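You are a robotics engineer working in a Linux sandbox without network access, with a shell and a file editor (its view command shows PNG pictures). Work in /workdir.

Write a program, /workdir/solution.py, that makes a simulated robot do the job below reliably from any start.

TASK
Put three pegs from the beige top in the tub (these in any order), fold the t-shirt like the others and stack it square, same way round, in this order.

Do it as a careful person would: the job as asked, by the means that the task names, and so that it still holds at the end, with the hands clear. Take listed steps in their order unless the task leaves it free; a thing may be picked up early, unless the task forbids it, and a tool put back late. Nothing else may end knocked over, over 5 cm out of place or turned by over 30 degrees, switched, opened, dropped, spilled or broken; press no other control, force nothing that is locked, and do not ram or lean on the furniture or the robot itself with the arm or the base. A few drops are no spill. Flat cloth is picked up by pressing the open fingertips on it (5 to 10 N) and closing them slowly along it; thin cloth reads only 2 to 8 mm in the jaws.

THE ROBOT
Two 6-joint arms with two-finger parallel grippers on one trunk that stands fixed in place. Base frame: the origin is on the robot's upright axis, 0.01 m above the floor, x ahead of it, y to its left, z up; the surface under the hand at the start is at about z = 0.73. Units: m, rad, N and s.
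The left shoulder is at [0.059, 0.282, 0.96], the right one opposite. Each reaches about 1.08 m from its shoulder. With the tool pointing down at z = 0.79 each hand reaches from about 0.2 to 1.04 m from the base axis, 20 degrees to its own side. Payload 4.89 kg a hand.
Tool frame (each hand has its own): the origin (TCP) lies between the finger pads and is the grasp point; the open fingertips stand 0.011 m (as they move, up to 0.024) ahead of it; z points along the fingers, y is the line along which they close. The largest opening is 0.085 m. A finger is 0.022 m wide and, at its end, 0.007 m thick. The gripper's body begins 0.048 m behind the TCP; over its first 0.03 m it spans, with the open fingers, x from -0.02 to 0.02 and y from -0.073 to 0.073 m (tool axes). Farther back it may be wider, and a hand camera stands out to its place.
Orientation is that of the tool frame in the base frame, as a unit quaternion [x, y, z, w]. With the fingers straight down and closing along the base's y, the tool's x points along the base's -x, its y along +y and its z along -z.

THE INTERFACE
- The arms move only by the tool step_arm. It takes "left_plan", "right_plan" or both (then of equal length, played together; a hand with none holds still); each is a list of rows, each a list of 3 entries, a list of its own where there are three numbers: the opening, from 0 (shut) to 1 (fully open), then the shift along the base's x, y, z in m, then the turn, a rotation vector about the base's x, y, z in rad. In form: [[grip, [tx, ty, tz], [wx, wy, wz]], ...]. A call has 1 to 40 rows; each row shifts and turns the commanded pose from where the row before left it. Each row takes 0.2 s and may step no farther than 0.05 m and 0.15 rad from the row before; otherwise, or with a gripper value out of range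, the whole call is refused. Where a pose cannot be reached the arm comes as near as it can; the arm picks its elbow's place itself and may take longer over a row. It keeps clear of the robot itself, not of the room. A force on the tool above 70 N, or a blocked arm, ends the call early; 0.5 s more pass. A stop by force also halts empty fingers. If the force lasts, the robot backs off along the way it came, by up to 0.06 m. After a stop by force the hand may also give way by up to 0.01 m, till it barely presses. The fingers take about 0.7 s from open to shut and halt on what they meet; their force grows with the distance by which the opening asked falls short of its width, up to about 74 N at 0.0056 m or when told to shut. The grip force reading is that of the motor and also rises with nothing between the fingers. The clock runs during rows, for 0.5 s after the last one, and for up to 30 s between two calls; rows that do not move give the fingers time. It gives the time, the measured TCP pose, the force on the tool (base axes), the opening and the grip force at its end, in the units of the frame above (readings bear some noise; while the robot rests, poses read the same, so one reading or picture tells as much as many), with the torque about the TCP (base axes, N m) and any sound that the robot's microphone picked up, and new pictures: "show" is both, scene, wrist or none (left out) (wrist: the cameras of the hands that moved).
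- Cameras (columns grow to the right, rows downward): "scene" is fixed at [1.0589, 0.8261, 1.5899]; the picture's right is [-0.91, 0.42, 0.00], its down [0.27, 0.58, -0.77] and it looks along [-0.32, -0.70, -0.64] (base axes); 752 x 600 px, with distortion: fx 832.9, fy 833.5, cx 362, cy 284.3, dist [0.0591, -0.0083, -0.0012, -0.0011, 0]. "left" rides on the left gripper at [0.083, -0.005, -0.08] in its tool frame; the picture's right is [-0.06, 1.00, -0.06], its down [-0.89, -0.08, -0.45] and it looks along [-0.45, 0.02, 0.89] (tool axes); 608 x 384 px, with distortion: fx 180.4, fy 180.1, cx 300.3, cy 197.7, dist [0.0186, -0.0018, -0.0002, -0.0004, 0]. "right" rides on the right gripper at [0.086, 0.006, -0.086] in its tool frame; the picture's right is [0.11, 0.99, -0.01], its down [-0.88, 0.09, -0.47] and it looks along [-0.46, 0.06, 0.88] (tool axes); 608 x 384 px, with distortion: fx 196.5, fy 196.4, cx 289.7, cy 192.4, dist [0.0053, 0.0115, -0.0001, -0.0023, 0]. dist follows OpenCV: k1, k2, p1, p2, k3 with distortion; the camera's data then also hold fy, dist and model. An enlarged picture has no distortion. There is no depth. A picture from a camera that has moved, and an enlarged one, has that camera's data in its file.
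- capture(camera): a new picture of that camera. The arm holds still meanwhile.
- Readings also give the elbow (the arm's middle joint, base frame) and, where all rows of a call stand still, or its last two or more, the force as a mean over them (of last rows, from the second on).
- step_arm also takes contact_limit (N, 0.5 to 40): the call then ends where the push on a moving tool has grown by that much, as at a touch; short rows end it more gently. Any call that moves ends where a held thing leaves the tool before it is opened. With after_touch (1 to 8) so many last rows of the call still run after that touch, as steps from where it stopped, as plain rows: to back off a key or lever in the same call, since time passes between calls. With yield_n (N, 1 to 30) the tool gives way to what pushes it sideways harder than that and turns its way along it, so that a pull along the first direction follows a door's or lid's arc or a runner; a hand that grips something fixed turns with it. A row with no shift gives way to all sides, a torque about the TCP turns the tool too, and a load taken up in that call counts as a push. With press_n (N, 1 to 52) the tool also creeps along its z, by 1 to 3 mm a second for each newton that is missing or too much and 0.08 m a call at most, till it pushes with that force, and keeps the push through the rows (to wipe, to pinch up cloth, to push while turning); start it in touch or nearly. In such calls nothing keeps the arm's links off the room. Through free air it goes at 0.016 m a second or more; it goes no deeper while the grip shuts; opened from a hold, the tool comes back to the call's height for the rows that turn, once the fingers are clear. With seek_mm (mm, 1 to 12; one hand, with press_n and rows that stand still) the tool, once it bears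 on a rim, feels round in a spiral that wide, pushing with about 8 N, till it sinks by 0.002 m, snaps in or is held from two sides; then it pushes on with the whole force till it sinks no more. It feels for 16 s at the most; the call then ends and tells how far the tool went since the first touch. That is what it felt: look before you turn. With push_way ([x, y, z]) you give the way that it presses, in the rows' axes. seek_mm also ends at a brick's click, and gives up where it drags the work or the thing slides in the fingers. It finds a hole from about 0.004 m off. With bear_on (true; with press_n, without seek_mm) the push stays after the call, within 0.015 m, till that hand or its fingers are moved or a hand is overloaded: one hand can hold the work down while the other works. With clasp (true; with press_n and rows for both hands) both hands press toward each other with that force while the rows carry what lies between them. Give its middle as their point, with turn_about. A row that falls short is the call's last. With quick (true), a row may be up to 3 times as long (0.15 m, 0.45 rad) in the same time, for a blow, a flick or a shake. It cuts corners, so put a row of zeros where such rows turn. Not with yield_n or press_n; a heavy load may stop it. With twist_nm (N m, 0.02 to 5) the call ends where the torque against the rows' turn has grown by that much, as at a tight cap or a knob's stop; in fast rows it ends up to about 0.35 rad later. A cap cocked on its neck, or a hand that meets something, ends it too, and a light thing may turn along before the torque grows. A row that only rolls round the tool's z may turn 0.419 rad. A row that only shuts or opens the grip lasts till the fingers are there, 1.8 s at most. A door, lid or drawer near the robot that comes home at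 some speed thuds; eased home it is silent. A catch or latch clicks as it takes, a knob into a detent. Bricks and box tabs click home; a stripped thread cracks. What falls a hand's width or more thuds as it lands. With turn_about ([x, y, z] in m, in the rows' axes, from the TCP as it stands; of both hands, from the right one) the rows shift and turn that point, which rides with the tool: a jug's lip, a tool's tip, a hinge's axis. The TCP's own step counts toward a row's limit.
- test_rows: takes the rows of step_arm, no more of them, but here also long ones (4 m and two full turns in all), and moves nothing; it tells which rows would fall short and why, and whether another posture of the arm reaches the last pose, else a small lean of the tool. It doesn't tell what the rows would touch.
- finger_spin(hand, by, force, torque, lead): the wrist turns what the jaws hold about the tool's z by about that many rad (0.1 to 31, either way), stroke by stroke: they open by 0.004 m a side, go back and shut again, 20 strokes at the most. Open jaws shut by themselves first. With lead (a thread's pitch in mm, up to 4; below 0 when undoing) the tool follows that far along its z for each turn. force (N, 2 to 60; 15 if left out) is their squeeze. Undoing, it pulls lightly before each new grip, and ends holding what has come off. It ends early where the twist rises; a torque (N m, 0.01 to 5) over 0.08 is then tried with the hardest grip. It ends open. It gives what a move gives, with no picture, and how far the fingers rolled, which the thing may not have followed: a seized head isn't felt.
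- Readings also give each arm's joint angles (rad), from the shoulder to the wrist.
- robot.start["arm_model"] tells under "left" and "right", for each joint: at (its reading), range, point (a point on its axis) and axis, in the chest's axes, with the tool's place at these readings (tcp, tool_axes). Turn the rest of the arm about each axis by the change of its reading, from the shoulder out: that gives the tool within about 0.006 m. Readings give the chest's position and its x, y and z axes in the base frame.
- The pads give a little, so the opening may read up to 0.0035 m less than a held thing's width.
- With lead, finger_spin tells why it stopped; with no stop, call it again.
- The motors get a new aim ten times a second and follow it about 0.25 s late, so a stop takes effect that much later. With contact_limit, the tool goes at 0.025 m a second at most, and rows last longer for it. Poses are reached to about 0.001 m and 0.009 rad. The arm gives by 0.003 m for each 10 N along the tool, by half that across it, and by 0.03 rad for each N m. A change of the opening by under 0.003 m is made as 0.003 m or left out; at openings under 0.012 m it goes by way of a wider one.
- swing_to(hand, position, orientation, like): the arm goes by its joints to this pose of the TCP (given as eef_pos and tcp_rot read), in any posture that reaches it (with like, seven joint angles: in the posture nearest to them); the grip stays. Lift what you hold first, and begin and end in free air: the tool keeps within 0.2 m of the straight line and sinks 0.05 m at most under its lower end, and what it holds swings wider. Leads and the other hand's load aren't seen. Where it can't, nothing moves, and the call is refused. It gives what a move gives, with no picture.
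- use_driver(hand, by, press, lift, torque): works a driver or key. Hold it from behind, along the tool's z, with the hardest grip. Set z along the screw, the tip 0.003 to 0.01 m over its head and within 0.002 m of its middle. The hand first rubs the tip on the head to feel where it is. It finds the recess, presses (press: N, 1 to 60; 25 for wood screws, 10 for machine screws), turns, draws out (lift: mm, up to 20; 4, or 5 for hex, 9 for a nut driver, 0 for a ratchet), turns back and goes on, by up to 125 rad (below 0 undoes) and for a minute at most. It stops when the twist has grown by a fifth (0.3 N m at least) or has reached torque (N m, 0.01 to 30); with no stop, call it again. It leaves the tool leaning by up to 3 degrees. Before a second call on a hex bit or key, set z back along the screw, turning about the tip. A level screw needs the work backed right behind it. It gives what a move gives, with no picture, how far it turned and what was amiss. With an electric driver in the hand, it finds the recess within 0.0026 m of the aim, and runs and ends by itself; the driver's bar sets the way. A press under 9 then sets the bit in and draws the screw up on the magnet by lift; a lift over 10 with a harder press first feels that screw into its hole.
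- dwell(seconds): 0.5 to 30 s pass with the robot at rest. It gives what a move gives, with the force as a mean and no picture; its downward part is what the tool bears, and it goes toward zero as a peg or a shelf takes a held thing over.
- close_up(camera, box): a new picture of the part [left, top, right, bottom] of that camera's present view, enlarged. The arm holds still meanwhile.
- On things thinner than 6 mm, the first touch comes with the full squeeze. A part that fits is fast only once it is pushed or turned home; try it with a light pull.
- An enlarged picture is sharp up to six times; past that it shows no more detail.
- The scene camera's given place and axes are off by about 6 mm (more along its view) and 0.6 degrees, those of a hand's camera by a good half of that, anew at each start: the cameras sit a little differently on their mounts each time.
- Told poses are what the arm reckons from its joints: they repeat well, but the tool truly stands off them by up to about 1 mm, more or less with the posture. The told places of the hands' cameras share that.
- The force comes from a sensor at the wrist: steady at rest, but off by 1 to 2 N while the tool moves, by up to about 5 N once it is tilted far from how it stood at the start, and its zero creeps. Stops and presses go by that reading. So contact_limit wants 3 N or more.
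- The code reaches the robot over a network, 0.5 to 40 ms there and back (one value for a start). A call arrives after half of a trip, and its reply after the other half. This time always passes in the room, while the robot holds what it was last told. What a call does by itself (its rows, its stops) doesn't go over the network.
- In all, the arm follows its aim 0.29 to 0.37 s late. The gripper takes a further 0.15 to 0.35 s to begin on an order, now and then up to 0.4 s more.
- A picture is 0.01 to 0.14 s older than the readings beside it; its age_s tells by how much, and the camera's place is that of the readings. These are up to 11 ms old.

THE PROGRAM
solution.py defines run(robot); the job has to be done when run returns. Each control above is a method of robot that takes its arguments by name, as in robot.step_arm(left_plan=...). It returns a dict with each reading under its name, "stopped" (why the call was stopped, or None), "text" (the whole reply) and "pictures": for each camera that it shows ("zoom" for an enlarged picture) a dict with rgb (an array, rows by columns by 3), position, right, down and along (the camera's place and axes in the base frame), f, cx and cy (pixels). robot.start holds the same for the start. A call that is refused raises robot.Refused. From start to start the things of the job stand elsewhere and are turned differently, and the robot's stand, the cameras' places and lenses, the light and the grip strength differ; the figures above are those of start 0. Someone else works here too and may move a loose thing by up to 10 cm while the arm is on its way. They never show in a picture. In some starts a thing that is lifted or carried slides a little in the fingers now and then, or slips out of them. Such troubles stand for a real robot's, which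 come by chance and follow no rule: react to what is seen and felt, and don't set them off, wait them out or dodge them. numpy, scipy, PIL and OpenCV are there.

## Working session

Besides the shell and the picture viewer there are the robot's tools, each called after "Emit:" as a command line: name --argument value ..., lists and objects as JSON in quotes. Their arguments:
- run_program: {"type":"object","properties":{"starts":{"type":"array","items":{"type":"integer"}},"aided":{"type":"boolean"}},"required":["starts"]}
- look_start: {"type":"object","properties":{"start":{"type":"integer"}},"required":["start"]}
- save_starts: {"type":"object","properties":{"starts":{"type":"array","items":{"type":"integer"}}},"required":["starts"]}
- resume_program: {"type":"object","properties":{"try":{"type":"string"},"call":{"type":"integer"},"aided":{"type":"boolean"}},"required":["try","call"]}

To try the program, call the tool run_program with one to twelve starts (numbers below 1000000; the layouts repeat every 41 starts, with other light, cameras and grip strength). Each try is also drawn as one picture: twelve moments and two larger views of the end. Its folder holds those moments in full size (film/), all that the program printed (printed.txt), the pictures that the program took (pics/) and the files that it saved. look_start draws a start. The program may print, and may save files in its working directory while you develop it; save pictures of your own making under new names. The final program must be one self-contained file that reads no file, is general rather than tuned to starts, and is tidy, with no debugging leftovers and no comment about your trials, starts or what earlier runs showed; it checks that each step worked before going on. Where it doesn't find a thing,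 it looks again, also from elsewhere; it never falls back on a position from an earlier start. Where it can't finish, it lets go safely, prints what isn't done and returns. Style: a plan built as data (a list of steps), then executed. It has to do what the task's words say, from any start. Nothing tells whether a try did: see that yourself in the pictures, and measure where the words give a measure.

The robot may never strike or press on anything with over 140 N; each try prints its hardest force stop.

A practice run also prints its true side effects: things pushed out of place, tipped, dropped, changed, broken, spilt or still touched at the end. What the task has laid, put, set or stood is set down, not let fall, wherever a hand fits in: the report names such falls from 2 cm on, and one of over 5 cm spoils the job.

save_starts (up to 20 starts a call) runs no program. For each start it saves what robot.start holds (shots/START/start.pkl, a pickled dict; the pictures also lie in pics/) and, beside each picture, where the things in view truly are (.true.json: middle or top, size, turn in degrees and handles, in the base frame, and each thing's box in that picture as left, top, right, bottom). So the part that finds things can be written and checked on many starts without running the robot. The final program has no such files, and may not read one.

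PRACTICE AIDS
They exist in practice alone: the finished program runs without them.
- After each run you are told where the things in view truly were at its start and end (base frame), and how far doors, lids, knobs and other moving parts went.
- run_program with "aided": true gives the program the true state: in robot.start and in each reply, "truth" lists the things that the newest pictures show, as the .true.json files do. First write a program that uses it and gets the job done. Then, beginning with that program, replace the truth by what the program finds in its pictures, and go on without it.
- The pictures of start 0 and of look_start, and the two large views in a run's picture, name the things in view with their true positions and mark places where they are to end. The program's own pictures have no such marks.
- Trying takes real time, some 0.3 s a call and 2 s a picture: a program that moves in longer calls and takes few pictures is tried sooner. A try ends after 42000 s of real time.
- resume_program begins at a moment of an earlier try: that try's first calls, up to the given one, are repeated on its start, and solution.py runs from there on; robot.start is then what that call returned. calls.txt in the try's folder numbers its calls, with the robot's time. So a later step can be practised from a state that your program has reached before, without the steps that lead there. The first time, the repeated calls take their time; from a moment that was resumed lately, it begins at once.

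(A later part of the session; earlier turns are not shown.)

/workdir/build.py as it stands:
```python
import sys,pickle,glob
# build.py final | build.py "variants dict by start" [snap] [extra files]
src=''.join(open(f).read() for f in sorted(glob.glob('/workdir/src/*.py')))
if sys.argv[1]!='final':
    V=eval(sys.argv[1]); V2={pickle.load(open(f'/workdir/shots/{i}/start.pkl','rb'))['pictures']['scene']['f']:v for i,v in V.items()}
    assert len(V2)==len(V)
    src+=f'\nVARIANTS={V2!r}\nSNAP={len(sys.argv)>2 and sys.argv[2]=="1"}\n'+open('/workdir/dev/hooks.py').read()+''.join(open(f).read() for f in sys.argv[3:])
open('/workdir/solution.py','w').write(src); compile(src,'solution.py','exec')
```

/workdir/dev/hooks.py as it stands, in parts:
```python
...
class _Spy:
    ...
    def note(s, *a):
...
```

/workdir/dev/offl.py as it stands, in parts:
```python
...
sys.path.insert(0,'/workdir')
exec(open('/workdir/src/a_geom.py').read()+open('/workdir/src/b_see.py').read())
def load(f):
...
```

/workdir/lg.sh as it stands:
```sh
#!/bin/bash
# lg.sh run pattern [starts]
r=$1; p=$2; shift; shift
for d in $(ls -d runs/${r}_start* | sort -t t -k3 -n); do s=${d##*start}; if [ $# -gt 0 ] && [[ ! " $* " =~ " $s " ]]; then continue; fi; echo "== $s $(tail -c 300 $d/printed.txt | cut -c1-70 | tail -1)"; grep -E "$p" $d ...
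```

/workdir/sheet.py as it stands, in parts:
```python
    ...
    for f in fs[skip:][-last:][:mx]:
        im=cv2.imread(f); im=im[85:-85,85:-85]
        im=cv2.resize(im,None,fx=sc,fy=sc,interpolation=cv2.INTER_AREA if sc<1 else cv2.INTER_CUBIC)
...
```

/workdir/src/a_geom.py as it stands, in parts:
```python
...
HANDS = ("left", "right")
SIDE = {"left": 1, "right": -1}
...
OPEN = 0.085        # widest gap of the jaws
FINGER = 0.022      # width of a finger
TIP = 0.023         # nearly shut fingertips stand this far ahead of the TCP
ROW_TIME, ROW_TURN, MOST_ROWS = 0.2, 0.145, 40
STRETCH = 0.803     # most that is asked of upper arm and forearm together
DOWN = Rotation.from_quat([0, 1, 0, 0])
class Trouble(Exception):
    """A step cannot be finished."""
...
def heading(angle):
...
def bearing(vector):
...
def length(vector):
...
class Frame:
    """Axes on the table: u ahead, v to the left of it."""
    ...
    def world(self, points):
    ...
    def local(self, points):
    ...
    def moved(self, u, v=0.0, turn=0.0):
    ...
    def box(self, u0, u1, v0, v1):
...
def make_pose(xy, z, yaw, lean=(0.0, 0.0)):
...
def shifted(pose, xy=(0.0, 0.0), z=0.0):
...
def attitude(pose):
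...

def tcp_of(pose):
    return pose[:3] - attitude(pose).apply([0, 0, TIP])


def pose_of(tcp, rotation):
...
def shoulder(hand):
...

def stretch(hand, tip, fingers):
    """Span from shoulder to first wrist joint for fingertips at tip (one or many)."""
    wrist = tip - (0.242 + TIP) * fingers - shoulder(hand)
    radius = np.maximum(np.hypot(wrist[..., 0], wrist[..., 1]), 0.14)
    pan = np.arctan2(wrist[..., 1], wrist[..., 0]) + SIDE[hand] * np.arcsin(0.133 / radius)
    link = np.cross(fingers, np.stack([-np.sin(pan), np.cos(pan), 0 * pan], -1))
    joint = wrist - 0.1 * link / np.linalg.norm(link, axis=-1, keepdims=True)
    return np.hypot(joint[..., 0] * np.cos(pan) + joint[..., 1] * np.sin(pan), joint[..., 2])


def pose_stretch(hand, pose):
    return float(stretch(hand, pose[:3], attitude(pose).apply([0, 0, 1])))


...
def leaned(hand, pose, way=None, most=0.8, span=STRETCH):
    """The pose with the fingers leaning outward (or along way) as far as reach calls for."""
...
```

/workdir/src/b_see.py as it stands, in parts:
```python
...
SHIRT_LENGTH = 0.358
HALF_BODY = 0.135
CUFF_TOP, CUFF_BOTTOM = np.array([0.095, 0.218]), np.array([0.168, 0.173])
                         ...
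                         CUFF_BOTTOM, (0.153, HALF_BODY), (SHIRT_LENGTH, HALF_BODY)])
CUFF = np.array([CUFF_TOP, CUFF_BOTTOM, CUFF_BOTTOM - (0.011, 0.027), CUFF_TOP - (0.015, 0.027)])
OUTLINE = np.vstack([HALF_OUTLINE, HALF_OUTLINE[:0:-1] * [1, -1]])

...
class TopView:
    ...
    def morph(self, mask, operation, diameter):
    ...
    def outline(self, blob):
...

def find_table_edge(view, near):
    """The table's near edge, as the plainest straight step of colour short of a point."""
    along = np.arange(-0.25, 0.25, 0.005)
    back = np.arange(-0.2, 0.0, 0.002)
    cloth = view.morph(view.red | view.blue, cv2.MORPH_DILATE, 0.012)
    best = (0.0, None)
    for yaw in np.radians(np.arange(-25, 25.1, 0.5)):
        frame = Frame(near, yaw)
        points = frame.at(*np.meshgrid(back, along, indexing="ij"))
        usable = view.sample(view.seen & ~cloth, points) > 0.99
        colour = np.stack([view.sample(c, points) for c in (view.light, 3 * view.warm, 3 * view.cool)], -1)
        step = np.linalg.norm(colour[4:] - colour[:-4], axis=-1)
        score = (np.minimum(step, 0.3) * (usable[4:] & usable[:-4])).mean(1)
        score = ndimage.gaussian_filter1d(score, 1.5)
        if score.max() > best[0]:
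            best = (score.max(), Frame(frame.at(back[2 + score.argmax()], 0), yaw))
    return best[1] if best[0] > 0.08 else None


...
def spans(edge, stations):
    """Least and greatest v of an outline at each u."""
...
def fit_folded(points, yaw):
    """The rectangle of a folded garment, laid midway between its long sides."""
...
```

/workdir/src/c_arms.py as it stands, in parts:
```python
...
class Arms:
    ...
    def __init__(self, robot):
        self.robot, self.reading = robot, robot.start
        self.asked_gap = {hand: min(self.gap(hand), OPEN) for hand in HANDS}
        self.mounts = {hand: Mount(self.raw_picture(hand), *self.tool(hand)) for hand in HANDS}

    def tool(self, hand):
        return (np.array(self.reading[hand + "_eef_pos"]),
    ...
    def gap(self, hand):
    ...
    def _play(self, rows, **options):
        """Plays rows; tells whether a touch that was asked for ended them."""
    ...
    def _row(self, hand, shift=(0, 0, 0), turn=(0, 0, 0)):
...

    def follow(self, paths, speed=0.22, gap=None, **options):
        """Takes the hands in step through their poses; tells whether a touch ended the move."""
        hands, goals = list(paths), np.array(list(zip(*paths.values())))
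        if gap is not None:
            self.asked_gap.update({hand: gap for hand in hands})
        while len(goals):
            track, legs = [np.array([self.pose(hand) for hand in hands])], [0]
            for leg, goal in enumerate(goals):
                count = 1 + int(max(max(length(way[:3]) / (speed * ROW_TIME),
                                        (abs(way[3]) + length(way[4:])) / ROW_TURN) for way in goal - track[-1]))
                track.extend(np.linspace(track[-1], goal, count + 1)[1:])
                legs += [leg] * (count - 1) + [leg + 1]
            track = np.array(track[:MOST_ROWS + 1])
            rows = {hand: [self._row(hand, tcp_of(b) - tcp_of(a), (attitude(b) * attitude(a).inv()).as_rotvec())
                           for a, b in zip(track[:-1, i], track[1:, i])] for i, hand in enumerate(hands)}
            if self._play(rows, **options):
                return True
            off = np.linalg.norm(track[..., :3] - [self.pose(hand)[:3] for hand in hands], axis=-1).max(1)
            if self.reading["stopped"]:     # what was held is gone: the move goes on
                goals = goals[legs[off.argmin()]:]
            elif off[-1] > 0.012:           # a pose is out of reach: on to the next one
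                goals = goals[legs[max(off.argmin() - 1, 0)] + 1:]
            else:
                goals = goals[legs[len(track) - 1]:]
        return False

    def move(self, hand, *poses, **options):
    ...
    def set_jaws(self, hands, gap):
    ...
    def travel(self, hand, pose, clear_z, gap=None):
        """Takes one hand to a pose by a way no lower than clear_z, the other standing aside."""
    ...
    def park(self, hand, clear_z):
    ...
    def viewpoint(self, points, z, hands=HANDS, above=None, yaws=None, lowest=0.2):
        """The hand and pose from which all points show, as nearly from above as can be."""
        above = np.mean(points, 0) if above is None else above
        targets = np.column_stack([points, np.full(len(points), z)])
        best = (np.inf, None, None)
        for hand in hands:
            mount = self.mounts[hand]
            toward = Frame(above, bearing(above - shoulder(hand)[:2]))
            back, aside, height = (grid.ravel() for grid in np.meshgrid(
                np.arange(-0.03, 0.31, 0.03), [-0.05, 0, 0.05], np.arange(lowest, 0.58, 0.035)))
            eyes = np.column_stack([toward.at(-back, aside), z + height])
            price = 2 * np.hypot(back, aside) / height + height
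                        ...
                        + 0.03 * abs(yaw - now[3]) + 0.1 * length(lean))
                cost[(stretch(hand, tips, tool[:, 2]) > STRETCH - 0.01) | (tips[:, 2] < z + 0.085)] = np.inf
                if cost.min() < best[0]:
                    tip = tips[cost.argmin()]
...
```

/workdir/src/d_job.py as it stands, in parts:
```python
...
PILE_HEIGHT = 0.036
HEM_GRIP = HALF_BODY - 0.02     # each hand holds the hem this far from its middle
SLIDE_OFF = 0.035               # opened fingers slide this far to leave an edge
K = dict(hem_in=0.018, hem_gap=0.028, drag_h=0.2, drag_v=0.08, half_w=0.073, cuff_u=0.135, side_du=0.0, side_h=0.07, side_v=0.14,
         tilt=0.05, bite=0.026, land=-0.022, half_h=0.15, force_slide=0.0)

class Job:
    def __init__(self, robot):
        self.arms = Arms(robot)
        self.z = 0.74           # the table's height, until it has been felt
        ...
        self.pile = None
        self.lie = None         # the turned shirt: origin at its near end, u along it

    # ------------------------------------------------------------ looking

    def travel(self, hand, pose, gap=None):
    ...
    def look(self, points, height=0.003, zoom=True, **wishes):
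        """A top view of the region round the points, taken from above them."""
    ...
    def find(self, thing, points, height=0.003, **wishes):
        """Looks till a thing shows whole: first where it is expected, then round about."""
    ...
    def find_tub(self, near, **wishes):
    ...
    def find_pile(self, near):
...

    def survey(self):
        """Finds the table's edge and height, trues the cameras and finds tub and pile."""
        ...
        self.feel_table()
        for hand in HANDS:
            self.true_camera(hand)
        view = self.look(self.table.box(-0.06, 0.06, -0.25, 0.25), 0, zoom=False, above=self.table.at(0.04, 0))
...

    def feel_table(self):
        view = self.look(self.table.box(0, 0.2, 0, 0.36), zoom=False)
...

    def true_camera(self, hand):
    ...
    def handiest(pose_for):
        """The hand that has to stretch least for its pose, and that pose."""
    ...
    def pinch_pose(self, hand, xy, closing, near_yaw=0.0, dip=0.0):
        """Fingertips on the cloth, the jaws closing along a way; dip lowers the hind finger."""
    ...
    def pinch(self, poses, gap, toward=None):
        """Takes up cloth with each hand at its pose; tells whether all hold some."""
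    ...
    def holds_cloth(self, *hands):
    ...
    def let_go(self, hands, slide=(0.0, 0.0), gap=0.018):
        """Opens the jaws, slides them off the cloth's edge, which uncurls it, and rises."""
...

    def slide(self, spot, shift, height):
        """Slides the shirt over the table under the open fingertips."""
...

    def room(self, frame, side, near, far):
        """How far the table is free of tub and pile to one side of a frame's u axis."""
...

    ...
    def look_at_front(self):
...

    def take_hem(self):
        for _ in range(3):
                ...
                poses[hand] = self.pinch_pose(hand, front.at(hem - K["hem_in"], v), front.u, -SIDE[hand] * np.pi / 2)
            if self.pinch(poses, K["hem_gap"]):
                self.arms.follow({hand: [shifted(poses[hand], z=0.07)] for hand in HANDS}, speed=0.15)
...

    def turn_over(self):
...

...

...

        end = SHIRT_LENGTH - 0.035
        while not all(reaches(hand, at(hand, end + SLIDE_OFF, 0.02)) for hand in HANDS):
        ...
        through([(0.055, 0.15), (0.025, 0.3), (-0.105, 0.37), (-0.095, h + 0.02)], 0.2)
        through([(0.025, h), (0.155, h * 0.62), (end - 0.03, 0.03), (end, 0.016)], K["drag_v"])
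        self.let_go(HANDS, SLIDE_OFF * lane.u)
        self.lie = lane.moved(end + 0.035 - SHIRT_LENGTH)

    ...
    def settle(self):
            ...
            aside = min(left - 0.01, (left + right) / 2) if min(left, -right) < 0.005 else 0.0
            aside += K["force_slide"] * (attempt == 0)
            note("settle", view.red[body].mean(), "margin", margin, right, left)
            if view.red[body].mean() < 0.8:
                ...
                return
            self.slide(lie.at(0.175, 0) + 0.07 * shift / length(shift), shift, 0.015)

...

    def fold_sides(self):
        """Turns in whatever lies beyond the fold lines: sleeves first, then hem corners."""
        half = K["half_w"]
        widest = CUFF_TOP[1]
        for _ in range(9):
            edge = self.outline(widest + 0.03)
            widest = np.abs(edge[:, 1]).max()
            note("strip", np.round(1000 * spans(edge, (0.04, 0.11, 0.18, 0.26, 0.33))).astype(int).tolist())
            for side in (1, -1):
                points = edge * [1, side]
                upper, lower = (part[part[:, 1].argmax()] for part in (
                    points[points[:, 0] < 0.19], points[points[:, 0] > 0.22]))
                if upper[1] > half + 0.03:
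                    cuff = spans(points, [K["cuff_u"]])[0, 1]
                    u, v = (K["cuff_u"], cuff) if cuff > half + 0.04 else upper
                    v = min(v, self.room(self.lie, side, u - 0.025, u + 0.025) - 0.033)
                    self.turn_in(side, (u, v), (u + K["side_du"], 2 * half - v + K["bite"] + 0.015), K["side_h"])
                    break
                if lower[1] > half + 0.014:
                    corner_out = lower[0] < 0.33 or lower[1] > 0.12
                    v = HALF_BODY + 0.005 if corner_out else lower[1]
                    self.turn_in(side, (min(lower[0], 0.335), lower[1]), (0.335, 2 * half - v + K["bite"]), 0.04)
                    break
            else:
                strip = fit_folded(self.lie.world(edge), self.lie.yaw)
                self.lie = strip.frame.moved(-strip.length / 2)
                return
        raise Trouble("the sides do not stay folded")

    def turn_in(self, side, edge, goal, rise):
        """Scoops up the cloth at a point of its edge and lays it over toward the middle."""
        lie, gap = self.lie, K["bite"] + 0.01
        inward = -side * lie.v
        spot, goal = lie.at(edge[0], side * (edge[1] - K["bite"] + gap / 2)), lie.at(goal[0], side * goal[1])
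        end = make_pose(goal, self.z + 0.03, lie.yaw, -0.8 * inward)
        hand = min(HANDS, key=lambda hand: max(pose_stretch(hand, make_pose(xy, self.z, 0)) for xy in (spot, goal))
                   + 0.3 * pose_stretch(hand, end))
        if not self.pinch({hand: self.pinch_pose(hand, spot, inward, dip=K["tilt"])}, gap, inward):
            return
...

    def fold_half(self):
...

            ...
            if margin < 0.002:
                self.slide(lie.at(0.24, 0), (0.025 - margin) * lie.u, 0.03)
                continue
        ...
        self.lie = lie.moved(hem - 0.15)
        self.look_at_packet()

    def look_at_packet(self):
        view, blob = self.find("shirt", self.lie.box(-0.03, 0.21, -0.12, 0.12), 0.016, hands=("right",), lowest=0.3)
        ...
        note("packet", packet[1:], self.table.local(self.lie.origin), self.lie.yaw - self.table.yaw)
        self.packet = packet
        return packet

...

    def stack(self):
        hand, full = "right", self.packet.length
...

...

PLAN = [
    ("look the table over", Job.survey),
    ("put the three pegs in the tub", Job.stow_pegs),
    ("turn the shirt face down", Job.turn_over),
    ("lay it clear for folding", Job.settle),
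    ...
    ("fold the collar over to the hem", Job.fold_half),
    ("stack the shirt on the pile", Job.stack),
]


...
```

```bash
cd /workdir && cp -r src old/src_009 && python3 - <<'E'
import re
def sub(f,a,b):
    s=open(f).read(); assert s.count(a)==1,(f,a,s.count(a)); open(f,'w').write(s.replace(a,b))
def between(f,a,b,new):
    s=open(f).read(); i=s.index(a); j=s.index(b,i) if b else len(s); open(f,'w').write(s[:i]+new+s[j:])
open('dev/ed.py','w').write('''def sub(f,a,b):
    s=open(f).read(); assert s.count(a)==1,(f,a,s.count(a)); open(f,'w').write(s.replace(a,b))
def between(f,a,b,new):
    s=open(f).read(); i=s.index(a); j=s.index(b,i) if b else len(s); open(f,'w').write(s[:i]+new+s[j:])
G,S,A,J=['/workdir/src/'+n for n in ('a_geom.py','b_see.py','c_arms.py','d_job.py')]
''')
G,S,A,J=['/workdir/src/'+n for n in ('a_geom.py','b_see.py','c_arms.py','d_job.py')]
between(G,'def stretch(','def pose_stretch','''def arm_shape(hand, tip, fingers):
    """The arm's pan, and how far out and up its forearm ends, for one or many fingertip places."""
    wrist = tip - (0.242 + TIP) * fingers - shoulder(hand)
    radius = np.maximum(np.hypot(wrist[..., 0], wrist[..., 1]), 0.14)
    pan = np.arctan2(wrist[..., 1], wrist[..., 0]) + SIDE[hand] * np.arcsin(0.133 / radius)
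    link = np.cross(fingers, np.stack([-np.sin(pan), np.cos(pan), 0 * pan], -1))
    joint = wrist - 0.1 * link / np.linalg.norm(link, axis=-1, keepdims=True)
    return pan, joint[..., 0] * np.cos(pan) + joint[..., 1] * np.sin(pan), joint[..., 2]


def stretch(hand, tip, fingers):
    return np.hypot(*arm_shape(hand, tip, fingers)[1:])


''')
sub(G,'''def tcp_of(pose):
    return pose[:3] - attitude(pose).apply([0, 0, TIP])
''','''def fingers_of(pose):
    return attitude(pose).apply([0, 0, 1])


def tcp_of(pose):
    return pose[:3] - TIP * fingers_of(pose)
''')
sub(G,'stretch(hand, pose[:3], attitude(pose).apply([0, 0, 1]))','stretch(hand, pose[:3], fingers_of(pose))')
sub(S,'CUFF = np.array([CUFF_TOP, CUFF_BOTTOM, CUFF_BOTTOM - (0.011, 0.027), CUFF_TOP - (0.015, 0.027)])\n','')
between(S,'def find_table_edge','        points = frame.at(*np','''def find_table_edge(view, guess, depth, turns):
    """The plainest straight step of colour behind a frame whose u points onto the table."""
    along = np.arange(-0.25, 0.25, 0.005)
    back = np.arange(-depth, 0.0, 0.002)
    cloth = view.morph(view.red, cv2.MORPH_DILATE, 0.012) | view.morph(view.blue & view.on_table, cv2.MORPH_DILATE, 0.04)
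    best = (0.0, None)
    for turn in turns:
        frame = guess.moved(0, 0, turn)
''')
sub(S,'best = (score.max(), Frame(frame.at(back[2 + score.argmax()], 0), yaw))','best = (score.max(), frame.moved(back[2 + score.argmax()]))')
sub(A,'''for hand in HANDS}

    def tool(''','''for hand in HANDS}
        self.fence = None       # the table's end by the wall; u points away from the wall

    def tool(''')
sub(A,'''    def follow(''','''    def _rows(self, hand, track):
        return [self._row(hand, tcp_of(b) - tcp_of(a), (attitude(b) * attitude(a).inv()).as_rotvec())
                for a, b in zip(track, track[1:])]

    def clear_of_wall(self, hand, tip, fingers):
        pan, out, _ = arm_shape(hand, tip, fingers)
        outermost = shoulder(hand)[:2] + (np.maximum(out, UPPER_ARM) * heading(pan)).T
        return self.fence is None or self.fence.local(outermost)[..., 0] > 0.035

    def can_follow(self, hand, poses):
        if not all(self.clear_of_wall(hand, pose[:3], fingers_of(pose)) for pose in poses):
            return False
        rows = self._rows(hand, [self.pose(hand), *poses])
        return "fall short" not in self.robot.test_rows(**{hand + "_plan": rows})["text"]

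    def follow(''')
between(A,'            rows = {hand: [self._row(hand, tcp_of(b)','            if self._play(rows','''            rows = {hand: self._rows(hand, track[:, i]) for i, hand in enumerate(hands)}
''')
sub(A,'''                cost[(stretch(hand, tips, tool[:, 2]) > STRETCH - 0.01) | (tips[:, 2] < z + 0.085)] = np.inf
''','''                cost[~((stretch(hand, tips, tool[:, 2]) < STRETCH - 0.01) & (tips[:, 2] > z + 0.085)
                       & self.clear_of_wall(hand, tips, tool[:, 2]))] = np.inf
''')
sub(G,'STRETCH = 0.803 ','UPPER_ARM = 0.425\nSTRETCH = 0.803 ')

between(J,'K = dict(','\n\nclass Job','''K = dict(hem_in=0.012, hem_gap=0.024, hem_z=0.016, drag_h=0.2, drag_v=0.08, top_w=0.075, hem_w=0.07, cuff_u=0.135, side_h=0.0, side_v=0.14,
         tilt=0.05, bite=0.026, land=-0.042, half_h=0.15, hem_first=True, open="sweep", press=0, skew=0.0, pitch=0.0)
''')
sub(J,'''u along it

''','''u along it
        self.packet = None      # the folded shirt

''')
between(J,'    def survey(self):','    def feel_table','''    def find_edge(self, guess, depth, turns, above):
        for rise in (0.26, 0.34, 0.42):
            view = self.look(guess.box(-depth, 0.02, -0.22, 0.22), 0, zoom=False, above=above, lowest=rise)
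            edge = find_table_edge(view, guess, depth, turns)
            if edge:
                return edge
        raise Trouble("the table's edge cannot be seen")

    def survey(self):
        """Finds the table's edges and height, trues the cameras and finds tub and pile."""
        ahead = Frame((0.83, self.arms.pose("right")[1] + 0.08), 0)
        view, blob = self.find("shirt", ahead.box(-0.26, 0.24, -0.3, 0.3))
        self.shirt_at = view.xy[blob].mean(0)
        hem = Frame((view.xy[blob][:, 0].min(), self.shirt_at[1]), 0)
        turns = np.radians(np.arange(-25, 25.1, 0.5))
        self.table = self.find_edge(hem.moved(0.06), 0.2, turns, hem.at(0.04, 0))
        self.feel_table()
        for hand in HANDS:
            self.true_camera(hand)
        self.table = self.find_edge(self.table.moved(0.04), 0.1, turns / 5, self.table.at(0.04, 0))
        self.arms.fence = self.find_edge(self.table.moved(0.25, -0.42, np.pi / 2), 0.3, [0], self.table.at(0.2, -0.2))
        note("fence", self.table.local(self.arms.fence.origin))
        self.find_pile(self.shirt_at - 0.32 * self.table.v)
        self.find_tub(self.shirt_at + 0.29 * self.table.v)

''')
between(J,'    def slide(self','    def room(','''    def slide(self, spot, height, *shifts):
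        """Slides the shirt over the table under the open fingertips."""
        places = [spot, *(spot + shift for shift in shifts)]
        hand, _ = self.handiest(lambda hand: make_pose(np.mean(places, 0), self.z, 0))
        lean = max((self.pinch_pose(hand, xy, self.table.v)[4:] for xy in places), key=length)
        over = make_pose(spot, self.z + height, self.table.yaw, lean)
        self.travel(hand, over, gap=0.07)
        self.arms.move(hand, shifted(over, z=-height - 0.01), speed=0.025, contact_limit=3)
        path = [shifted(self.arms.pose(hand), shift) for shift in shifts]
        self.arms.move(hand, *path, speed=0.07, **({"press_n": K["press"], "push_way": [0, 0, -1]} if K["press"] else {}))
        self.arms.move(hand, leaned(hand, shifted(path[-1], z=0.06)), speed=0.1)

    def shift_shirt(self, spot, height, shift):
        self.slide(spot, height, shift)
        self.lie = Frame(self.lie.origin + shift, self.lie.yaw)

''')
between(J,'    def take_hem(self):','            if self.pinch(poses, K','''    def open_hem(self):
        """Combs out a corner of the hem that lies turned over."""
        for _ in range(4):
            view, blob, front = self.look_at_front()
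            edge = view.outline(blob)
            corners = front.at(SHIRT_LENGTH, np.array([-HALF_BODY, HALF_BODY]))
            corner, fold = max(((corner, edge[np.linalg.norm(edge - corner, axis=1).argmin()]) for corner in corners),
                               key=lambda pair: length(pair[0] - pair[1]))
            depth = length(corner - fold)
            note("corner", depth)
            if depth < 0.028:
                return
            if K["open"] == "edge":
                margin = self.table.local(front.at(SHIRT_LENGTH, 0))[0]
                self.slide(front.at(0.12, 0), 0.035, -(margin + 0.165) * self.table.u, 0.005 * self.table.u)
                continue
            out = Frame(fold, bearing(corner - fold))
            hand, _ = self.handiest(lambda hand: make_pose(fold, self.z, 0))
            first, last = (shifted(self.pinch_pose(hand, out.at(u, 0), out.v), z=0.003) for u in (-depth - 0.025, depth + 0.015))
            self.travel(hand, shifted(first, z=0.03), gap=0.012)
            self.arms.move(hand, first, last, shifted(last, 0.01 * out.u, 0.06), speed=0.1)
        raise Trouble("the hem does not lie open")

    def take_hem(self):
        for _ in range(3):
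            view, blob, front = self.look_at_front()
            edge = front.local(view.outline(blob))
            poses = {}
            for hand in HANDS:
                v = -SIDE[hand] * HEM_GRIP
                hem = spans(edge[:, ::-1], [v])[0, 1]
                poses[hand] = self.pinch_pose(hand, front.at(hem - K["hem_in"], v), front.u, -SIDE[hand] * np.pi / 2)
''')
sub(J,'(end, 0.016)]','(end, K["hem_z"])]')
sub(J,'end = SHIRT_LENGTH - 0.035','end = SHIRT_LENGTH - 0.028')
sub(J,'lane.moved(end + 0.035 - SHIRT_LENGTH)','lane.moved(end + 0.028 - SHIRT_LENGTH)')
sub(J,'''            aside += K["force_slide"] * (attempt == 0)
''','')
sub(J,'self.slide(lie.at(0.175, 0) + 0.07 * shift / length(shift), shift, 0.015)','self.shift_shirt(lie.at(0.175, 0) + 0.07 * shift / length(shift), 0.015, shift)')
sub(J,'self.slide(lie.at(0.24, 0), (0.025 - margin) * lie.u, 0.03)','self.shift_shirt(lie.at(0.24, 0), 0.03, (0.025 - margin) * lie.u)')
between(J,'    def fold_sides(self):','    def turn_in(','''    def fold_sides(self):
        """Turns in whatever lies beyond the fold lines, and looks after each move."""
        edge = self.outline(CUFF_TOP[1] + 0.03)
        parts = (self.hem_fold, self.sleeve_fold)[::1 if K["hem_first"] else -1]
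        for side, part in product((1, -1), (*parts, parts[0])):
            for attempt in range(4):
                fold = part(side, edge * [1, side])
                if fold is None:
                    break
                if attempt == 3:
                    raise Trouble("the sides do not stay folded")
                self.turn_in(side, *fold)
                edge = self.outline(np.abs(edge[:, 1]).max() + 0.03)
                note("strip", part.__name__, np.round(1000 * spans(edge, (0.04, 0.11, 0.18, 0.26, 0.33))).astype(int).tolist())
        strip = fit_folded(self.lie.world(edge), self.lie.yaw)
        self.lie = strip.frame.moved(-strip.length / 2)

    def hem_fold(self, side, points):
        """Where to take a hem corner that is still out, where to lay it, and how high to go."""
        u = points[points[:, 1] > 0, 0].max() - 0.025
        lower = points[(points[:, 0] > 0.27) & (points[:, 0] < u)]
        edge = lower[(lower @ [0.3, 1]).argmax()]
        if edge[1] < 0.103:
            return None
        return edge, (u, 2 * K["hem_w"] - HALF_BODY - 0.005 + K["bite"]), 0.04

    def sleeve_fold(self, side, points):
        """The same for a sleeve, be it spread or doubled over."""
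        upper = points[points[:, 0] < 0.19]
        cuff = spans(points, [K["cuff_u"]])[0, 1]
        u, v = (K["cuff_u"], cuff) if cuff > 0.115 else upper[upper[:, 1].argmax()]
        if v < 0.11:
            return None
        v = min(v, self.room(self.lie, side, u - 0.025, u + 0.025) - 0.033)
        slack = np.interp(v, (0.14, 0.19), (0.0, 0.012))
        return (u, v), (u, 2 * K["top_w"] - v + K["bite"] + slack), max(v - 0.105, 0.045) + K["side_h"]

''')
between(J,'    def stack(self):','\n\nPLAN = [','''    def stacking_ways(self, packet, skew, pitch):
        """Poses to take the packet by its fold, lift it over the pile, lay it down and leave it.

        The hand lies nearly level, turned by skew against the packet and pitched nose down.
        """
        def at(frame, u, height, nose_down, back=0.0):
            way = heading(frame.yaw + skew)
            level = make_pose((0, 0), 0, frame.yaw + skew - np.pi / 2, np.pi / 2 * way)
            turned = pose_of(np.zeros(3), Rotation.from_rotvec([*(nose_down * frame.v), 0]) * attitude(level))
            return make_pose(frame.at(u, 0) - back * way, self.z + height, turned[3], turned[4:])

        lie, pile, top = self.lie, self.pile.frame, PILE_HEIGHT
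        bite = min(-self.table.local(lie.origin)[0] - 0.003 - FINGER / 2 * abs(np.sin(skew)), 0.055)
        end = self.packet.length / 2 - (packet.length - bite)
        return ([at(lie, bite, 0.12, pitch, bite + 0.02), at(lie, bite, 0.014, pitch, bite + 0.02),
                 at(lie, bite, 0.014, pitch)],
                [at(lie, bite + 0.02, 0.075, pitch), at(lie, bite + 0.05, 0.185, pitch), at(pile, 0.085, top + 0.145, 0.22)],
                [at(pile, 0.085, top + 0.095, 0.27), at(pile, 0.04, top + 0.07, 0.32),
                 at(pile, end + 0.025, top + 0.04, 0.42), at(pile, end, top + 0.022, 0.44)],
                [at(pile, end, top + 0.03, 0.44), at(pile, end, top + 0.033, 0.44, bite + 0.025),
                 at(pile, end, top + 0.1, 0.44, bite + 0.03), at(pile, end, top + 0.15, 0.95, bite + 0.03)])

    def stack(self):
        """Slides the fold out over the table's edge, takes it by its faces and lays it on the pile."""
        hand = "right"
        self.find_pile(self.pile.frame.origin)
        for _ in range(3):
            lacking = self.table.local(self.lie.origin)[0] + OVERHANG
            if lacking > 0.015:
                self.shift_shirt(self.lie.at(0.08, 0), 0.045, -lacking * self.lie.u)
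            packet = self.look_at_packet()
            if self.table.local(self.lie.origin)[0] > 0.018 - OVERHANG:
                continue
            choices = sorted(product(np.arange(-0.6, 0.31, 0.15), (0.12, 0.27, 0.42)),
                             key=lambda choice: abs(choice[0] - K["skew"]) + 1.1 * abs(choice[1] - K["pitch"]))
            for choice in choices:
                take, lift, lay, leave = self.stacking_ways(packet, *choice)
                if self.arms.can_follow(hand, take + lift + lay + leave):
                    break
            else:
                raise Trouble("the arm cannot bring the shirt to the pile")
            note("choice", choice)
            self.arms.move(hand, *take[:2], gap=OPEN)
            self.arms.move(hand, take[2], speed=0.06)
            self.arms.set_jaws([hand], 0)
            if self.holds_cloth(hand):
                break
            self.arms.set_jaws([hand], OPEN)
            self.arms.move(hand, take[1], take[0])
        else:
            raise Trouble("the folded shirt was not caught")
        self.arms.move(hand, *lift, speed=0.14)
        if not self.holds_cloth(hand):
            raise Trouble("the folded shirt slipped from the fingers")
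        self.arms.move(hand, *lay, speed=0.08)
        self.arms.move(hand, leave[0], speed=0.008, gap=0.05)
        self.arms.move(hand, *leave[1:], speed=0.08)

    def check_stack(self):
        pile = self.pile
        view, blob = self.find("shirt", pile.corners(0.04), PILE_HEIGHT + 0.018, hands=("right",), lowest=0.3)
        top = fit_folded(view.outline(blob), pile.frame.yaw)
        edge = pile.frame.local(view.outline(blob))
        beyond = np.array([-edge.min(0), edge.max(0)]) - [pile.length / 2, pile.width / 2]
        note("result", np.round(top[1:], 3), np.round(1000 * beyond.T.ravel()), round(top.frame.yaw - pile.frame.yaw, 2), "pile", np.round(pile[1:], 3))
        if np.abs(beyond).max() > 0.025:
            raise Trouble("the shirt does not lie square on the pile")

    def stand_clear(self):
        """Sets down on the table whatever is still held and takes the hands away."""
        holding = [hand for hand in HANDS if self.arms.asked_gap[hand] + 0.001 < self.arms.gap(hand) < 0.02
                   and self.arms.reading[hand + "_grip_force"] > 3]
        if holding and self.table:
            poses = {hand: self.arms.pose(hand) for hand in holding}
            shift = max(0.0, *(0.2 - self.table.local(pose[:2])[0] for pose in poses.values())) * self.table.u
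            self.arms.follow({hand: [leaned(hand, shifted(pose, shift, drop)) for drop in (0, self.z + 0.008 - pose[2])]
                              for hand, pose in poses.items()}, contact_limit=5)
            self.let_go(holding, gap=0.025)
        for hand in HANDS:
            self.arms.park(hand, self.z + 0.15)
''')
sub(J,'''        self.packet = packet
''','')
sub(J,'''        self.look_at_packet()

''','''        self.packet = self.look_at_packet()

''')
sub(J,'SLIDE_OFF = 0.035 ','OVERHANG = 0.052                # the folded shirt is slid this far over the table\'s edge\nSLIDE_OFF = 0.035 ')
sub(J,'''    ("turn the shirt face down"''','''    ("open out the shirt's hem", Job.open_hem),
    ("turn the shirt face down"''')
sub(J,'''Job.stack),
''','''Job.stack),
    ("make sure that it lies square", Job.check_stack),
''')
sub(J,'''    for hand in HANDS:
        job.arms.park(hand, job.z + 0.15)''','''    try:
        job.stand_clear()
    except (Trouble, robot.Refused) as trouble:
        print(f"The hands could not be taken clear: {trouble}.")''')
E
python3 build.py "{9:dict(open='sweep'),50:dict(open='edge',press=4),7:dict(),12:dict(hem_first=False),4:dict(hem_z=.011),19:dict(skew=-.45),84:dict(pitch=.42,press=4),11:dict(hem_first=False),15:dict(),17:dict(hem_in=.009,hem_gap=.022)}"
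```

```text
(no output)
```

Emit:
run_program --starts '[9,50,7,12,4,19,84,11,15,17]' --aided true

```text
start 9: the program ran to its end; ended at 345 s after 187 calls; force stops 0; side effects: none; picture: runs/011_start9/film.png
truly, at the start (base frame, m): peg middle [0.735, 0.289, 0.755], turned -66.0 degrees; shirt tub top [0.86, 0.262, 0.754], turned -94.0 degrees; peg middle [0.773, 0.134, 0.755], turned -79.0 degrees; peg middle [0.698, 0.13, 0.755], turned -56.0 degrees; striped t-shirt middle [0.873, -0.031, 0.753], its own corners (two of the hem, then the upper outer ends) [[0.662, 0.054, 0.752], [0.84, -0.087, 0.769], [1.0, -0.218, 0.751], [0.908, 0.189, 0.753]], the middle of its top edge [1.025, 0.0, 0.751], 97% lying open; tub middle [0.86, 0.262, 0.765], turned -94.0 degrees
truly, at the end (base frame, m): peg middle [0.86, 0.257, 0.759], turned -93.0 degrees; shirt tub top [0.86, 0.262, 0.754], turned -94.0 degrees; peg middle [0.839, 0.259, 0.759], turned -94.0 degrees; peg middle [0.881, 0.259, 0.759], turned -94.0 degrees; striped t-shirt middle [0.675, -0.049, 0.76], its own corners (two of the hem, then the upper outer ends) [[0.72, -0.028, 0.767], [0.732, -0.073, 0.753], [0.709, -0.038, 0.772], [0.662, -0.046, 0.762]], the middle of its top edge [0.759, -0.021, 0.751], 29% lying open
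Stopped: the arm cannot bring the shirt to the pile. Not done: stack the shirt on the pile; make sure that it lies square.

start 50: the program ran to its end; ended at 344 s after 196 calls; force stops 0; side effects: none; picture: runs/011_start50/film.png
truly, at the start (base frame, m): peg middle [0.735, 0.289, 0.755], turned -66.0 degrees; shirt tub top [0.86, 0.262, 0.754], turned -94.0 degrees; peg middle [0.773, 0.134, 0.755], turned -79.0 degrees; peg middle [0.698, 0.13, 0.755], turned -56.0 degrees; striped t-shirt middle [0.873, -0.031, 0.753], its own corners (two of the hem, then the upper outer ends) [[0.662, 0.054, 0.752], [0.84, -0.087, 0.769], [1.0, -0.218, 0.751], [0.908, 0.189, 0.753]], the middle of its top edge [1.025, 0.001, 0.751], 97% lying open; folded blue t-shirt middle [0.855, -0.361, 0.779]; tub middle [0.86, 0.262, 0.765], turned -94.0 degrees; folded green t-shirt middle [0.863, -0.36, 0.759]
truly, at the end (base frame, m): peg middle [0.864, 0.262, 0.759], turned -94.0 degrees; shirt tub top [0.86, 0.262, 0.754], turned -94.0 degrees; peg middle [0.88, 0.262, 0.759], turned -94.0 degrees; peg middle [0.839, 0.265, 0.759], turned -94.0 degrees; striped t-shirt middle [0.904, -0.027, 0.755], its own corners (two of the hem, then the upper outer ends) [[1.078, 0.074, 0.762], [1.082, -0.109, 0.76], [0.827, -0.212, 0.752], [0.854, -0.067, 0.779]], the middle of its top edge [0.739, -0.01, 0.751], 78% lying open
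Stopped: the sides do not stay folded. Not done: fold its sides in; fold the collar over to the hem; stack the shirt on the pile; make sure that it lies square.

start 7: the program ran to its end; ended at 343 s after 172 calls; force stops 0; side effects: none; picture: runs/011_start7/film.png
truly, at the start (base frame, m): peg middle [0.665, -0.095, 0.738], turned -92.0 degrees; shirt tub top [0.874, -0.064, 0.738], turned -97.0 degrees; peg middle [0.731, -0.144, 0.738], turned -146.0 degrees; peg middle [0.774, -0.004, 0.738], turned -115.0 degrees; striped t-shirt middle [0.79, -0.341, 0.736], its own corners (two of the hem, then the upper outer ends) [[0.632, -0.178, 0.736], [0.588, -0.444, 0.738], [0.842, -0.562, 0.737], [0.911, -0.149, 0.737]], the middle of its top edge [0.949, -0.368, 0.735], 100% lying open; folded blue t-shirt middle [0.71, -0.661, 0.763]; folded green t-shirt middle [0.715, -0.668, 0.743]
truly, at the end (base frame, m): peg middle [0.874, -0.06, 0.742], turned -97.0 degrees; shirt tub top [0.874, -0.064, 0.738], turned -97.0 degrees; peg middle [0.854, -0.059, 0.742], turned -96.0 degrees; peg middle [0.896, -0.062, 0.742], turned -96.0 degrees; striped t-shirt middle [0.712, -0.663, 0.787], its own corners (two of the hem, then the upper outer ends) [[0.755, -0.663, 0.782], [0.759, -0.666, 0.791], [0.764, -0.702, 0.781], [0.704, -0.67, 0.791]], the middle of its top edge [0.807, -0.665, 0.772], 30% lying open

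start 12: the program ran to its end; ended at 383 s after 176 calls; force stops 0; side effects: none; picture: runs/011_start12/film.png
truly, at the start (base frame, m): peg middle [0.766, 0.044, 0.743], turned -117.0 degrees; shirt tub top [0.885, 0.097, 0.742], turned -99.0 degrees; peg middle [0.7, 0.09, 0.743], turned -59.0 degrees; peg middle [0.784, 0.133, 0.743], turned -73.0 degrees; striped t-shirt middle [0.836, -0.2, 0.74], its own corners (two of the hem, then the upper outer ends) [[0.653, -0.065, 0.74], [0.654, -0.335, 0.743], [0.924, -0.409, 0.741], [0.923, 0.009, 0.741]], the middle of its top edge [0.997, -0.2, 0.74], 100% lying open; folded blue t-shirt middle [0.813, -0.547, 0.767]; folded green t-shirt middle [0.819, -0.552, 0.747]; tub middle [0.885, 0.097, 0.753], turned -99.0 degrees
truly, at the end (base frame, m): peg middle [0.886, 0.098, 0.747], turned -99.0 degrees; shirt tub top [0.885, 0.097, 0.742], turned -99.0 degrees; peg middle [0.865, 0.1, 0.747], turned -99.0 degrees; peg middle [0.907, 0.095, 0.747], turned -99.0 degrees; striped t-shirt middle [0.81, -0.547, 0.793], its own corners (two of the hem, then the upper outer ends) [[0.86, -0.514, 0.785], [0.854, -0.544, 0.798], [0.873, -0.575, 0.79], [0.847, -0.51, 0.79]], the middle of its top edge [0.894, -0.545, 0.779], 26% lying open

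start 4: the program ran to its end; ended at 319 s after 177 calls; force stops 0; side effects: shirt on the floor; picture: runs/011_start4/film.png
truly, at the start (base frame, m): peg middle [0.778, -0.106, 0.741], turned -124.0 degrees; shirt tub top [0.91, -0.012, 0.74], turned -104.0 degrees; peg middle [0.726, -0.025, 0.741], turned -90.0 degrees; peg middle [0.803, 0.015, 0.741], turned -74.0 degrees; striped t-shirt middle [0.829, -0.284, 0.741], its own corners (two of the hem, then the upper outer ends) [[0.661, -0.148, 0.738], [0.645, -0.417, 0.741], [0.941, -0.431, 0.737], [0.937, -0.096, 0.739]], the middle of its top edge [0.927, -0.251, 0.747], 90% lying open; folded blue t-shirt middle [0.683, -0.616, 0.765]; folded green t-shirt middle [0.691, -0.618, 0.745]
truly, at the end (base frame, m): peg middle [0.912, -0.007, 0.745], turned -107.0 degrees; shirt tub top [0.91, -0.012, 0.74], turned -104.0 degrees; peg middle [0.892, -0.003, 0.745], turned -104.0 degrees; peg middle [0.934, -0.01, 0.745], turned -103.0 degrees; striped t-shirt middle [0.669, -0.198, 0.006], its own corners (two of the hem, then the upper outer ends) [[0.671, -0.089, 0.01], [0.617, -0.242, 0.013], [0.651, -0.178, 0.019], [0.694, -0.175, 0.018]], the middle of its top edge [0.566, -0.155, -0.002], 38% lying open; folded blue t-shirt middle [0.683, -0.616, 0.765]; folded green t-shirt middle [0.691, -0.618, 0.745]
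Stopped: the shirt cannot be seen. Not done: stack the shirt on the pile; make sure that it lies square.

start 19: the program ran to its end; ended at 365 s after 185 calls; force stops 0; side effects: none; picture: runs/011_start19/film.png
truly, at the start (base frame, m): peg middle [0.704, 0.102, 0.739], turned -94.0 degrees; shirt tub top [0.892, 0.085, 0.737], turned -111.0 degrees; peg middle [0.755, 0.018, 0.739], turned -101.0 degrees; peg middle [0.783, 0.165, 0.739], turned -97.0 degrees; striped t-shirt middle [0.838, -0.217, 0.736], its own corners (two of the hem, then the upper outer ends) [[0.658, -0.079, 0.736], [0.653, -0.348, 0.738], [0.922, -0.427, 0.737], [0.929, -0.009, 0.737]], the middle of its top edge [0.998, -0.219, 0.735], 100% lying open; tub middle [0.892, 0.085, 0.748], turned -111.0 degrees
truly, at the end (base frame, m): peg middle [0.917, 0.08, 0.742], turned -112.0 degrees; shirt tub top [0.896, 0.084, 0.737], turned -111.0 degrees; peg middle [0.899, 0.084, 0.742], turned -113.0 degrees; peg middle [0.876, 0.093, 0.742], turned -111.0 degrees; striped t-shirt middle [0.802, -0.571, 0.792], its own corners (two of the hem, then the upper outer ends) [[0.884, -0.493, 0.777], [0.874, -0.606, 0.777], [0.823, -0.554, 0.779], [0.776, -0.568, 0.799]], the middle of its top edge [0.889, -0.588, 0.774], 27% lying open
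Stopped: the shirt does not lie square on the pile. Not done: make sure that it lies square.

start 84: the program ran to its end; ended at 352 s after 194 calls; force stops 0; side effects: none; picture: runs/011_start84/film.png
truly, at the start (base frame, m): peg middle [0.736, 0.294, 0.745], turned -74.0 degrees; shirt tub top [0.849, 0.237, 0.744], turned -73.0 degrees; peg middle [0.755, 0.113, 0.745], turned -112.0 degrees; peg middle [0.692, 0.266, 0.745], turned -59.0 degrees; striped t-shirt middle [0.856, -0.065, 0.742], its own corners (two of the hem, then the upper outer ends) [[0.652, 0.033, 0.742], [0.703, -0.231, 0.745], [0.982, -0.253, 0.743], [0.902, 0.157, 0.743]], the middle of its top edge [1.014, -0.034, 0.742], 100% lying open; folded blue t-shirt middle [0.807, -0.353, 0.769]; folded green t-shirt middle [0.813, -0.359, 0.75]
truly, at the end (base frame, m): peg middle [0.852, 0.237, 0.749], turned -74.0 degrees; shirt tub top [0.849, 0.237, 0.744], turned -73.0 degrees; peg middle [0.87, 0.242, 0.749], turned -73.0 degrees; peg middle [0.831, 0.229, 0.749], turned -73.0 degrees; striped t-shirt middle [0.88, -0.058, 0.747], its own corners (two of the hem, then the upper outer ends) [[1.037, 0.011, 0.757], [1.03, -0.051, 0.763], [0.802, -0.182, 0.755], [0.843, -0.047, 0.758]], the middle of its top edge [0.718, -0.086, 0.742], 69% lying open; folded blue t-shirt middle [0.807, -0.353, 0.769]
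Stopped: the sides do not stay folded. Not done: fold its sides in; fold the collar over to the hem; stack the shirt on the pile; make sure that it lies square.

start 11: the program ran to its end; ended at 312 s after 162 calls; force stops 0; side effects: none; picture: runs/011_start11/film.png
truly, at the start (base frame, m): peg middle [0.734, 0.114, 0.748], turned -103.0 degrees; shirt tub top [0.901, 0.085, 0.747], turned -87.0 degrees; peg middle [0.759, -0.045, 0.748], turned -139.0 degrees; peg middle [0.773, 0.147, 0.748], turned -57.0 degrees; striped t-shirt middle [0.848, -0.224, 0.747], its own corners (two of the hem, then the upper outer ends) [[0.674, -0.08, 0.745], [0.672, -0.349, 0.746], [0.942, -0.424, 0.746], [0.833, -0.16, 0.76]], the middle of its top edge [1.013, -0.215, 0.745], 93% lying open; tub middle [0.901, 0.085, 0.758], turned -87.0 degrees; folded blue t-shirt middle [0.84, -0.575, 0.772]; folded green t-shirt middle [0.838, -0.583, 0.753]
truly, at the end (base frame, m): peg middle [0.904, 0.082, 0.752], turned -86.0 degrees; shirt tub top [0.901, 0.085, 0.747], turned -87.0 degrees; peg middle [0.922, 0.085, 0.752], turned -87.0 degrees; peg middle [0.88, 0.084, 0.752], turned -87.0 degrees; striped t-shirt middle [0.837, -0.565, 0.796], its own corners (two of the hem, then the upper outer ends) [[0.875, -0.609, 0.789], [0.858, -0.621, 0.791], [0.895, -0.584, 0.794], [0.819, -0.619, 0.802]], the middle of its top edge [0.887, -0.645, 0.784], 28% lying open

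start 15: the program ran to its end; ended at 359 s after 192 calls; force stops 0; side effects: shirt on the floor; picture: runs/011_start15/film.png
truly, at the start (base frame, m): peg middle [0.676, 0.074, 0.74], turned -80.0 degrees; shirt tub top [0.874, 0.161, 0.74], turned -72.0 degrees; peg middle [0.761, 0.203, 0.74], turned -92.0 degrees; peg middle [0.735, 0.033, 0.74], turned -111.0 degrees; striped t-shirt middle [0.846, -0.144, 0.739], its own corners (two of the hem, then the upper outer ends) [[0.659, -0.019, 0.737], [0.682, -0.287, 0.74], [0.959, -0.336, 0.738], [0.83, -0.074, 0.749]], the middle of its top edge [1.009, -0.121, 0.737], 95% lying open; tub middle [0.874, 0.161, 0.75], turned -72.0 degrees; folded blue t-shirt middle [0.867, -0.493, 0.765]; folded green t-shirt middle [0.874, -0.489, 0.745]
truly, at the end (base frame, m): peg middle [0.873, 0.159, 0.744], turned -72.0 degrees; shirt tub top [0.874, 0.161, 0.74], turned -72.0 degrees; peg middle [0.895, 0.167, 0.744], turned -71.0 degrees; peg middle [0.855, 0.154, 0.744], turned -71.0 degrees; striped t-shirt middle [0.671, -0.151, 0.01], its own corners (two of the hem, then the upper outer ends) [[0.657, -0.099, 0.033], [0.684, -0.277, 0.023], [0.665, -0.222, 0.024], [0.696, -0.15, 0.007]], the middle of its top edge [0.564, -0.188, 0.005], 37% lying open
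Stopped: the shirt cannot be seen. Not done: stack the shirt on the pile; make sure that it lies square.

start 17: the program ran to its end; ended at 324 s after 171 calls; force stops 0; side effects: none; picture: runs/011_start17/film.png
truly, at the start (base frame, m): peg middle [0.692, 0.046, 0.749], turned -64.0 degrees; shirt tub top [0.888, 0.16, 0.748], turned -97.0 degrees; peg middle [0.762, 0.155, 0.749], turned -92.0 degrees; peg middle [0.796, 0.067, 0.749], turned -92.0 degrees; striped t-shirt middle [0.875, -0.132, 0.747], its own corners (two of the hem, then the upper outer ends) [[0.682, -0.02, 0.746], [0.71, -0.287, 0.748], [0.926, -0.225, 0.769], [0.944, 0.081, 0.747]], the middle of its top edge [1.035, -0.121, 0.745], 100% lying open; folded blue t-shirt middle [0.899, -0.452, 0.773]; folded green t-shirt middle [0.9, -0.46, 0.753]
truly, at the end (base frame, m): peg middle [0.913, 0.156, 0.753], turned -98.0 degrees; shirt tub top [0.888, 0.16, 0.748], turned -97.0 degrees; peg middle [0.888, 0.158, 0.753], turned -98.0 degrees; peg middle [0.91, 0.157, 0.762], turned -97.0 degrees; striped t-shirt middle [0.899, -0.456, 0.798], its own corners (two of the hem, then the upper outer ends) [[0.97, -0.472, 0.794], [0.927, -0.5, 0.792], [0.921, -0.475, 0.794], [0.918, -0.436, 0.811]], the middle of its top edge [0.965, -0.515, 0.781], 28% lying open
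```

```bash
cd /workdir && rm -f pics/m0.png; sed -i 's/im=im\[85:-85,85:-85\]/c=max(85,(len(im)-450)\/\/2); im=im[c:-c,c:-c]/' sheet.py; SKIP=1 MAX=12 python3 sheet.py 011 0.36 && W=110 ./lg.sh 011 "^(corner|packet|result|choice|fence)|stopped|blocked" | tr '\n' ';' | sed 's/==/\n/g'
```

```text
(1640, 1873, 3)

 4 Stopped: the shirt cannot be seen. Not done: stack the shirt on the pi;fence [ 0.25  -0.586];corner 0.0060;packet ((0.1785), (0.1920)) [0.0979 0.0577] -0.1158;packet ((0.1592), (0.1894)) [-0.0316  0.0742 ] -0.1274;
 7 ;fence [ 0.25  -0.558];corner 0.0020;packet ((0.1825), (0.1670)) [0.0896 0.0391] -0.0583;packet ((0.1729), (0.1647)) [-0.0430  0.0469] -0.0495;choice ((-0.1499), 0.12);result [0.189 0.168] [-1. 19. 14. 11.] -0.08 pile [0.169 0.152];
 9 Stopped: the arm cannot bring the shirt to the pile. Not done: stack t;fence [ 0.25  -0.622];corner 0.0884;corner 0.0023;[100] turn_over/take_hem/pinch | l [0.6767, 0.0323, 0.798] g0.0 57.4 stopped in row 2 (left hand): the held th;packet ((0.1817), (0.1703)) [ 0.0925 -0.0089] 0.0810;packet ((0.1736), (0.1703)) [-0.0482 -0.0172] 0.0893;
 11 ;fence [ 0.25  -0.572];corner 0.0020;packet ((0.1877), (0.1449)) [0.1001 0.0201] 0.0528;packet ((0.1843), (0.1455)) [-0.0471  0.0144] 0.0448;choice ((-0.1499), 0.12);result [0.185 0.151] [ 5. 10. -1.  6.] 0.01 pile [0.17  0.153];
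 12 ;fence [ 0.25  -0.578];corner 0.0016;packet ((0.1826), (0.1494)) [0.0971 0.0333] -0.0445;packet ((0.1739), (0.1500)) [-0.0422  0.0392] -0.0402;choice ((1.1102e-16), 0.12);result [0.18  0.145] [ 1. 11.  1. -2.] 0.0 pile [0.168 0.151];
 15 Stopped: the shirt cannot be seen. Not done: stack the shirt on the pi;fence [ 0.25  -0.572];corner 0.0020;packet ((0.1860), (0.2271)) [0.0918  0.0274] 0.0308;packet ((0.1683), (0.2284)) [-0.0336  0.0244 ] 0.0310;packet ((0.1424), (0.2246)) [-0.0275  0.0375] -0.1917;
 17 ;fence [ 0.25  -0.606];corner 0.0035;packet ((0.1929), (0.1545)) [0.0835   0.0227] -0.1177;packet ((0.1865), (0.1542)) [-0.0420   0.0417] -0.1600;choice ((1.1102e-16), 0.12);result [0.181 0.155] [ 6. 14. 13.  8.] 0.14 pile [0.167 0.15 ];
 19 Stopped: the shirt does not lie square on the pile. Not done: make sur;fence [ 0.25  -0.574];corner 0.0016;packet ((0.1797), (0.2026)) [0.1018 0.0189] 0.1727;packet ((0.1811), (0.1946)) [-0.0445 -0.0260] 0.3608;choice ((-0.6), 0.12);result [0.187 0.16 ] [ 4. 10.  0. 25.] 0.19 pile [0.168 0.151];
 50 Stopped: the sides do not stay folded. Not done: fold its sides in; fo;fence [ 0.25  -0.612];corner 0.0893;corner 0.0117;
 84 Stopped: the sides do not stay folded. Not done: fold its sides in; fo;fence [ 0.25  -0.604];corner 0.0031;
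```

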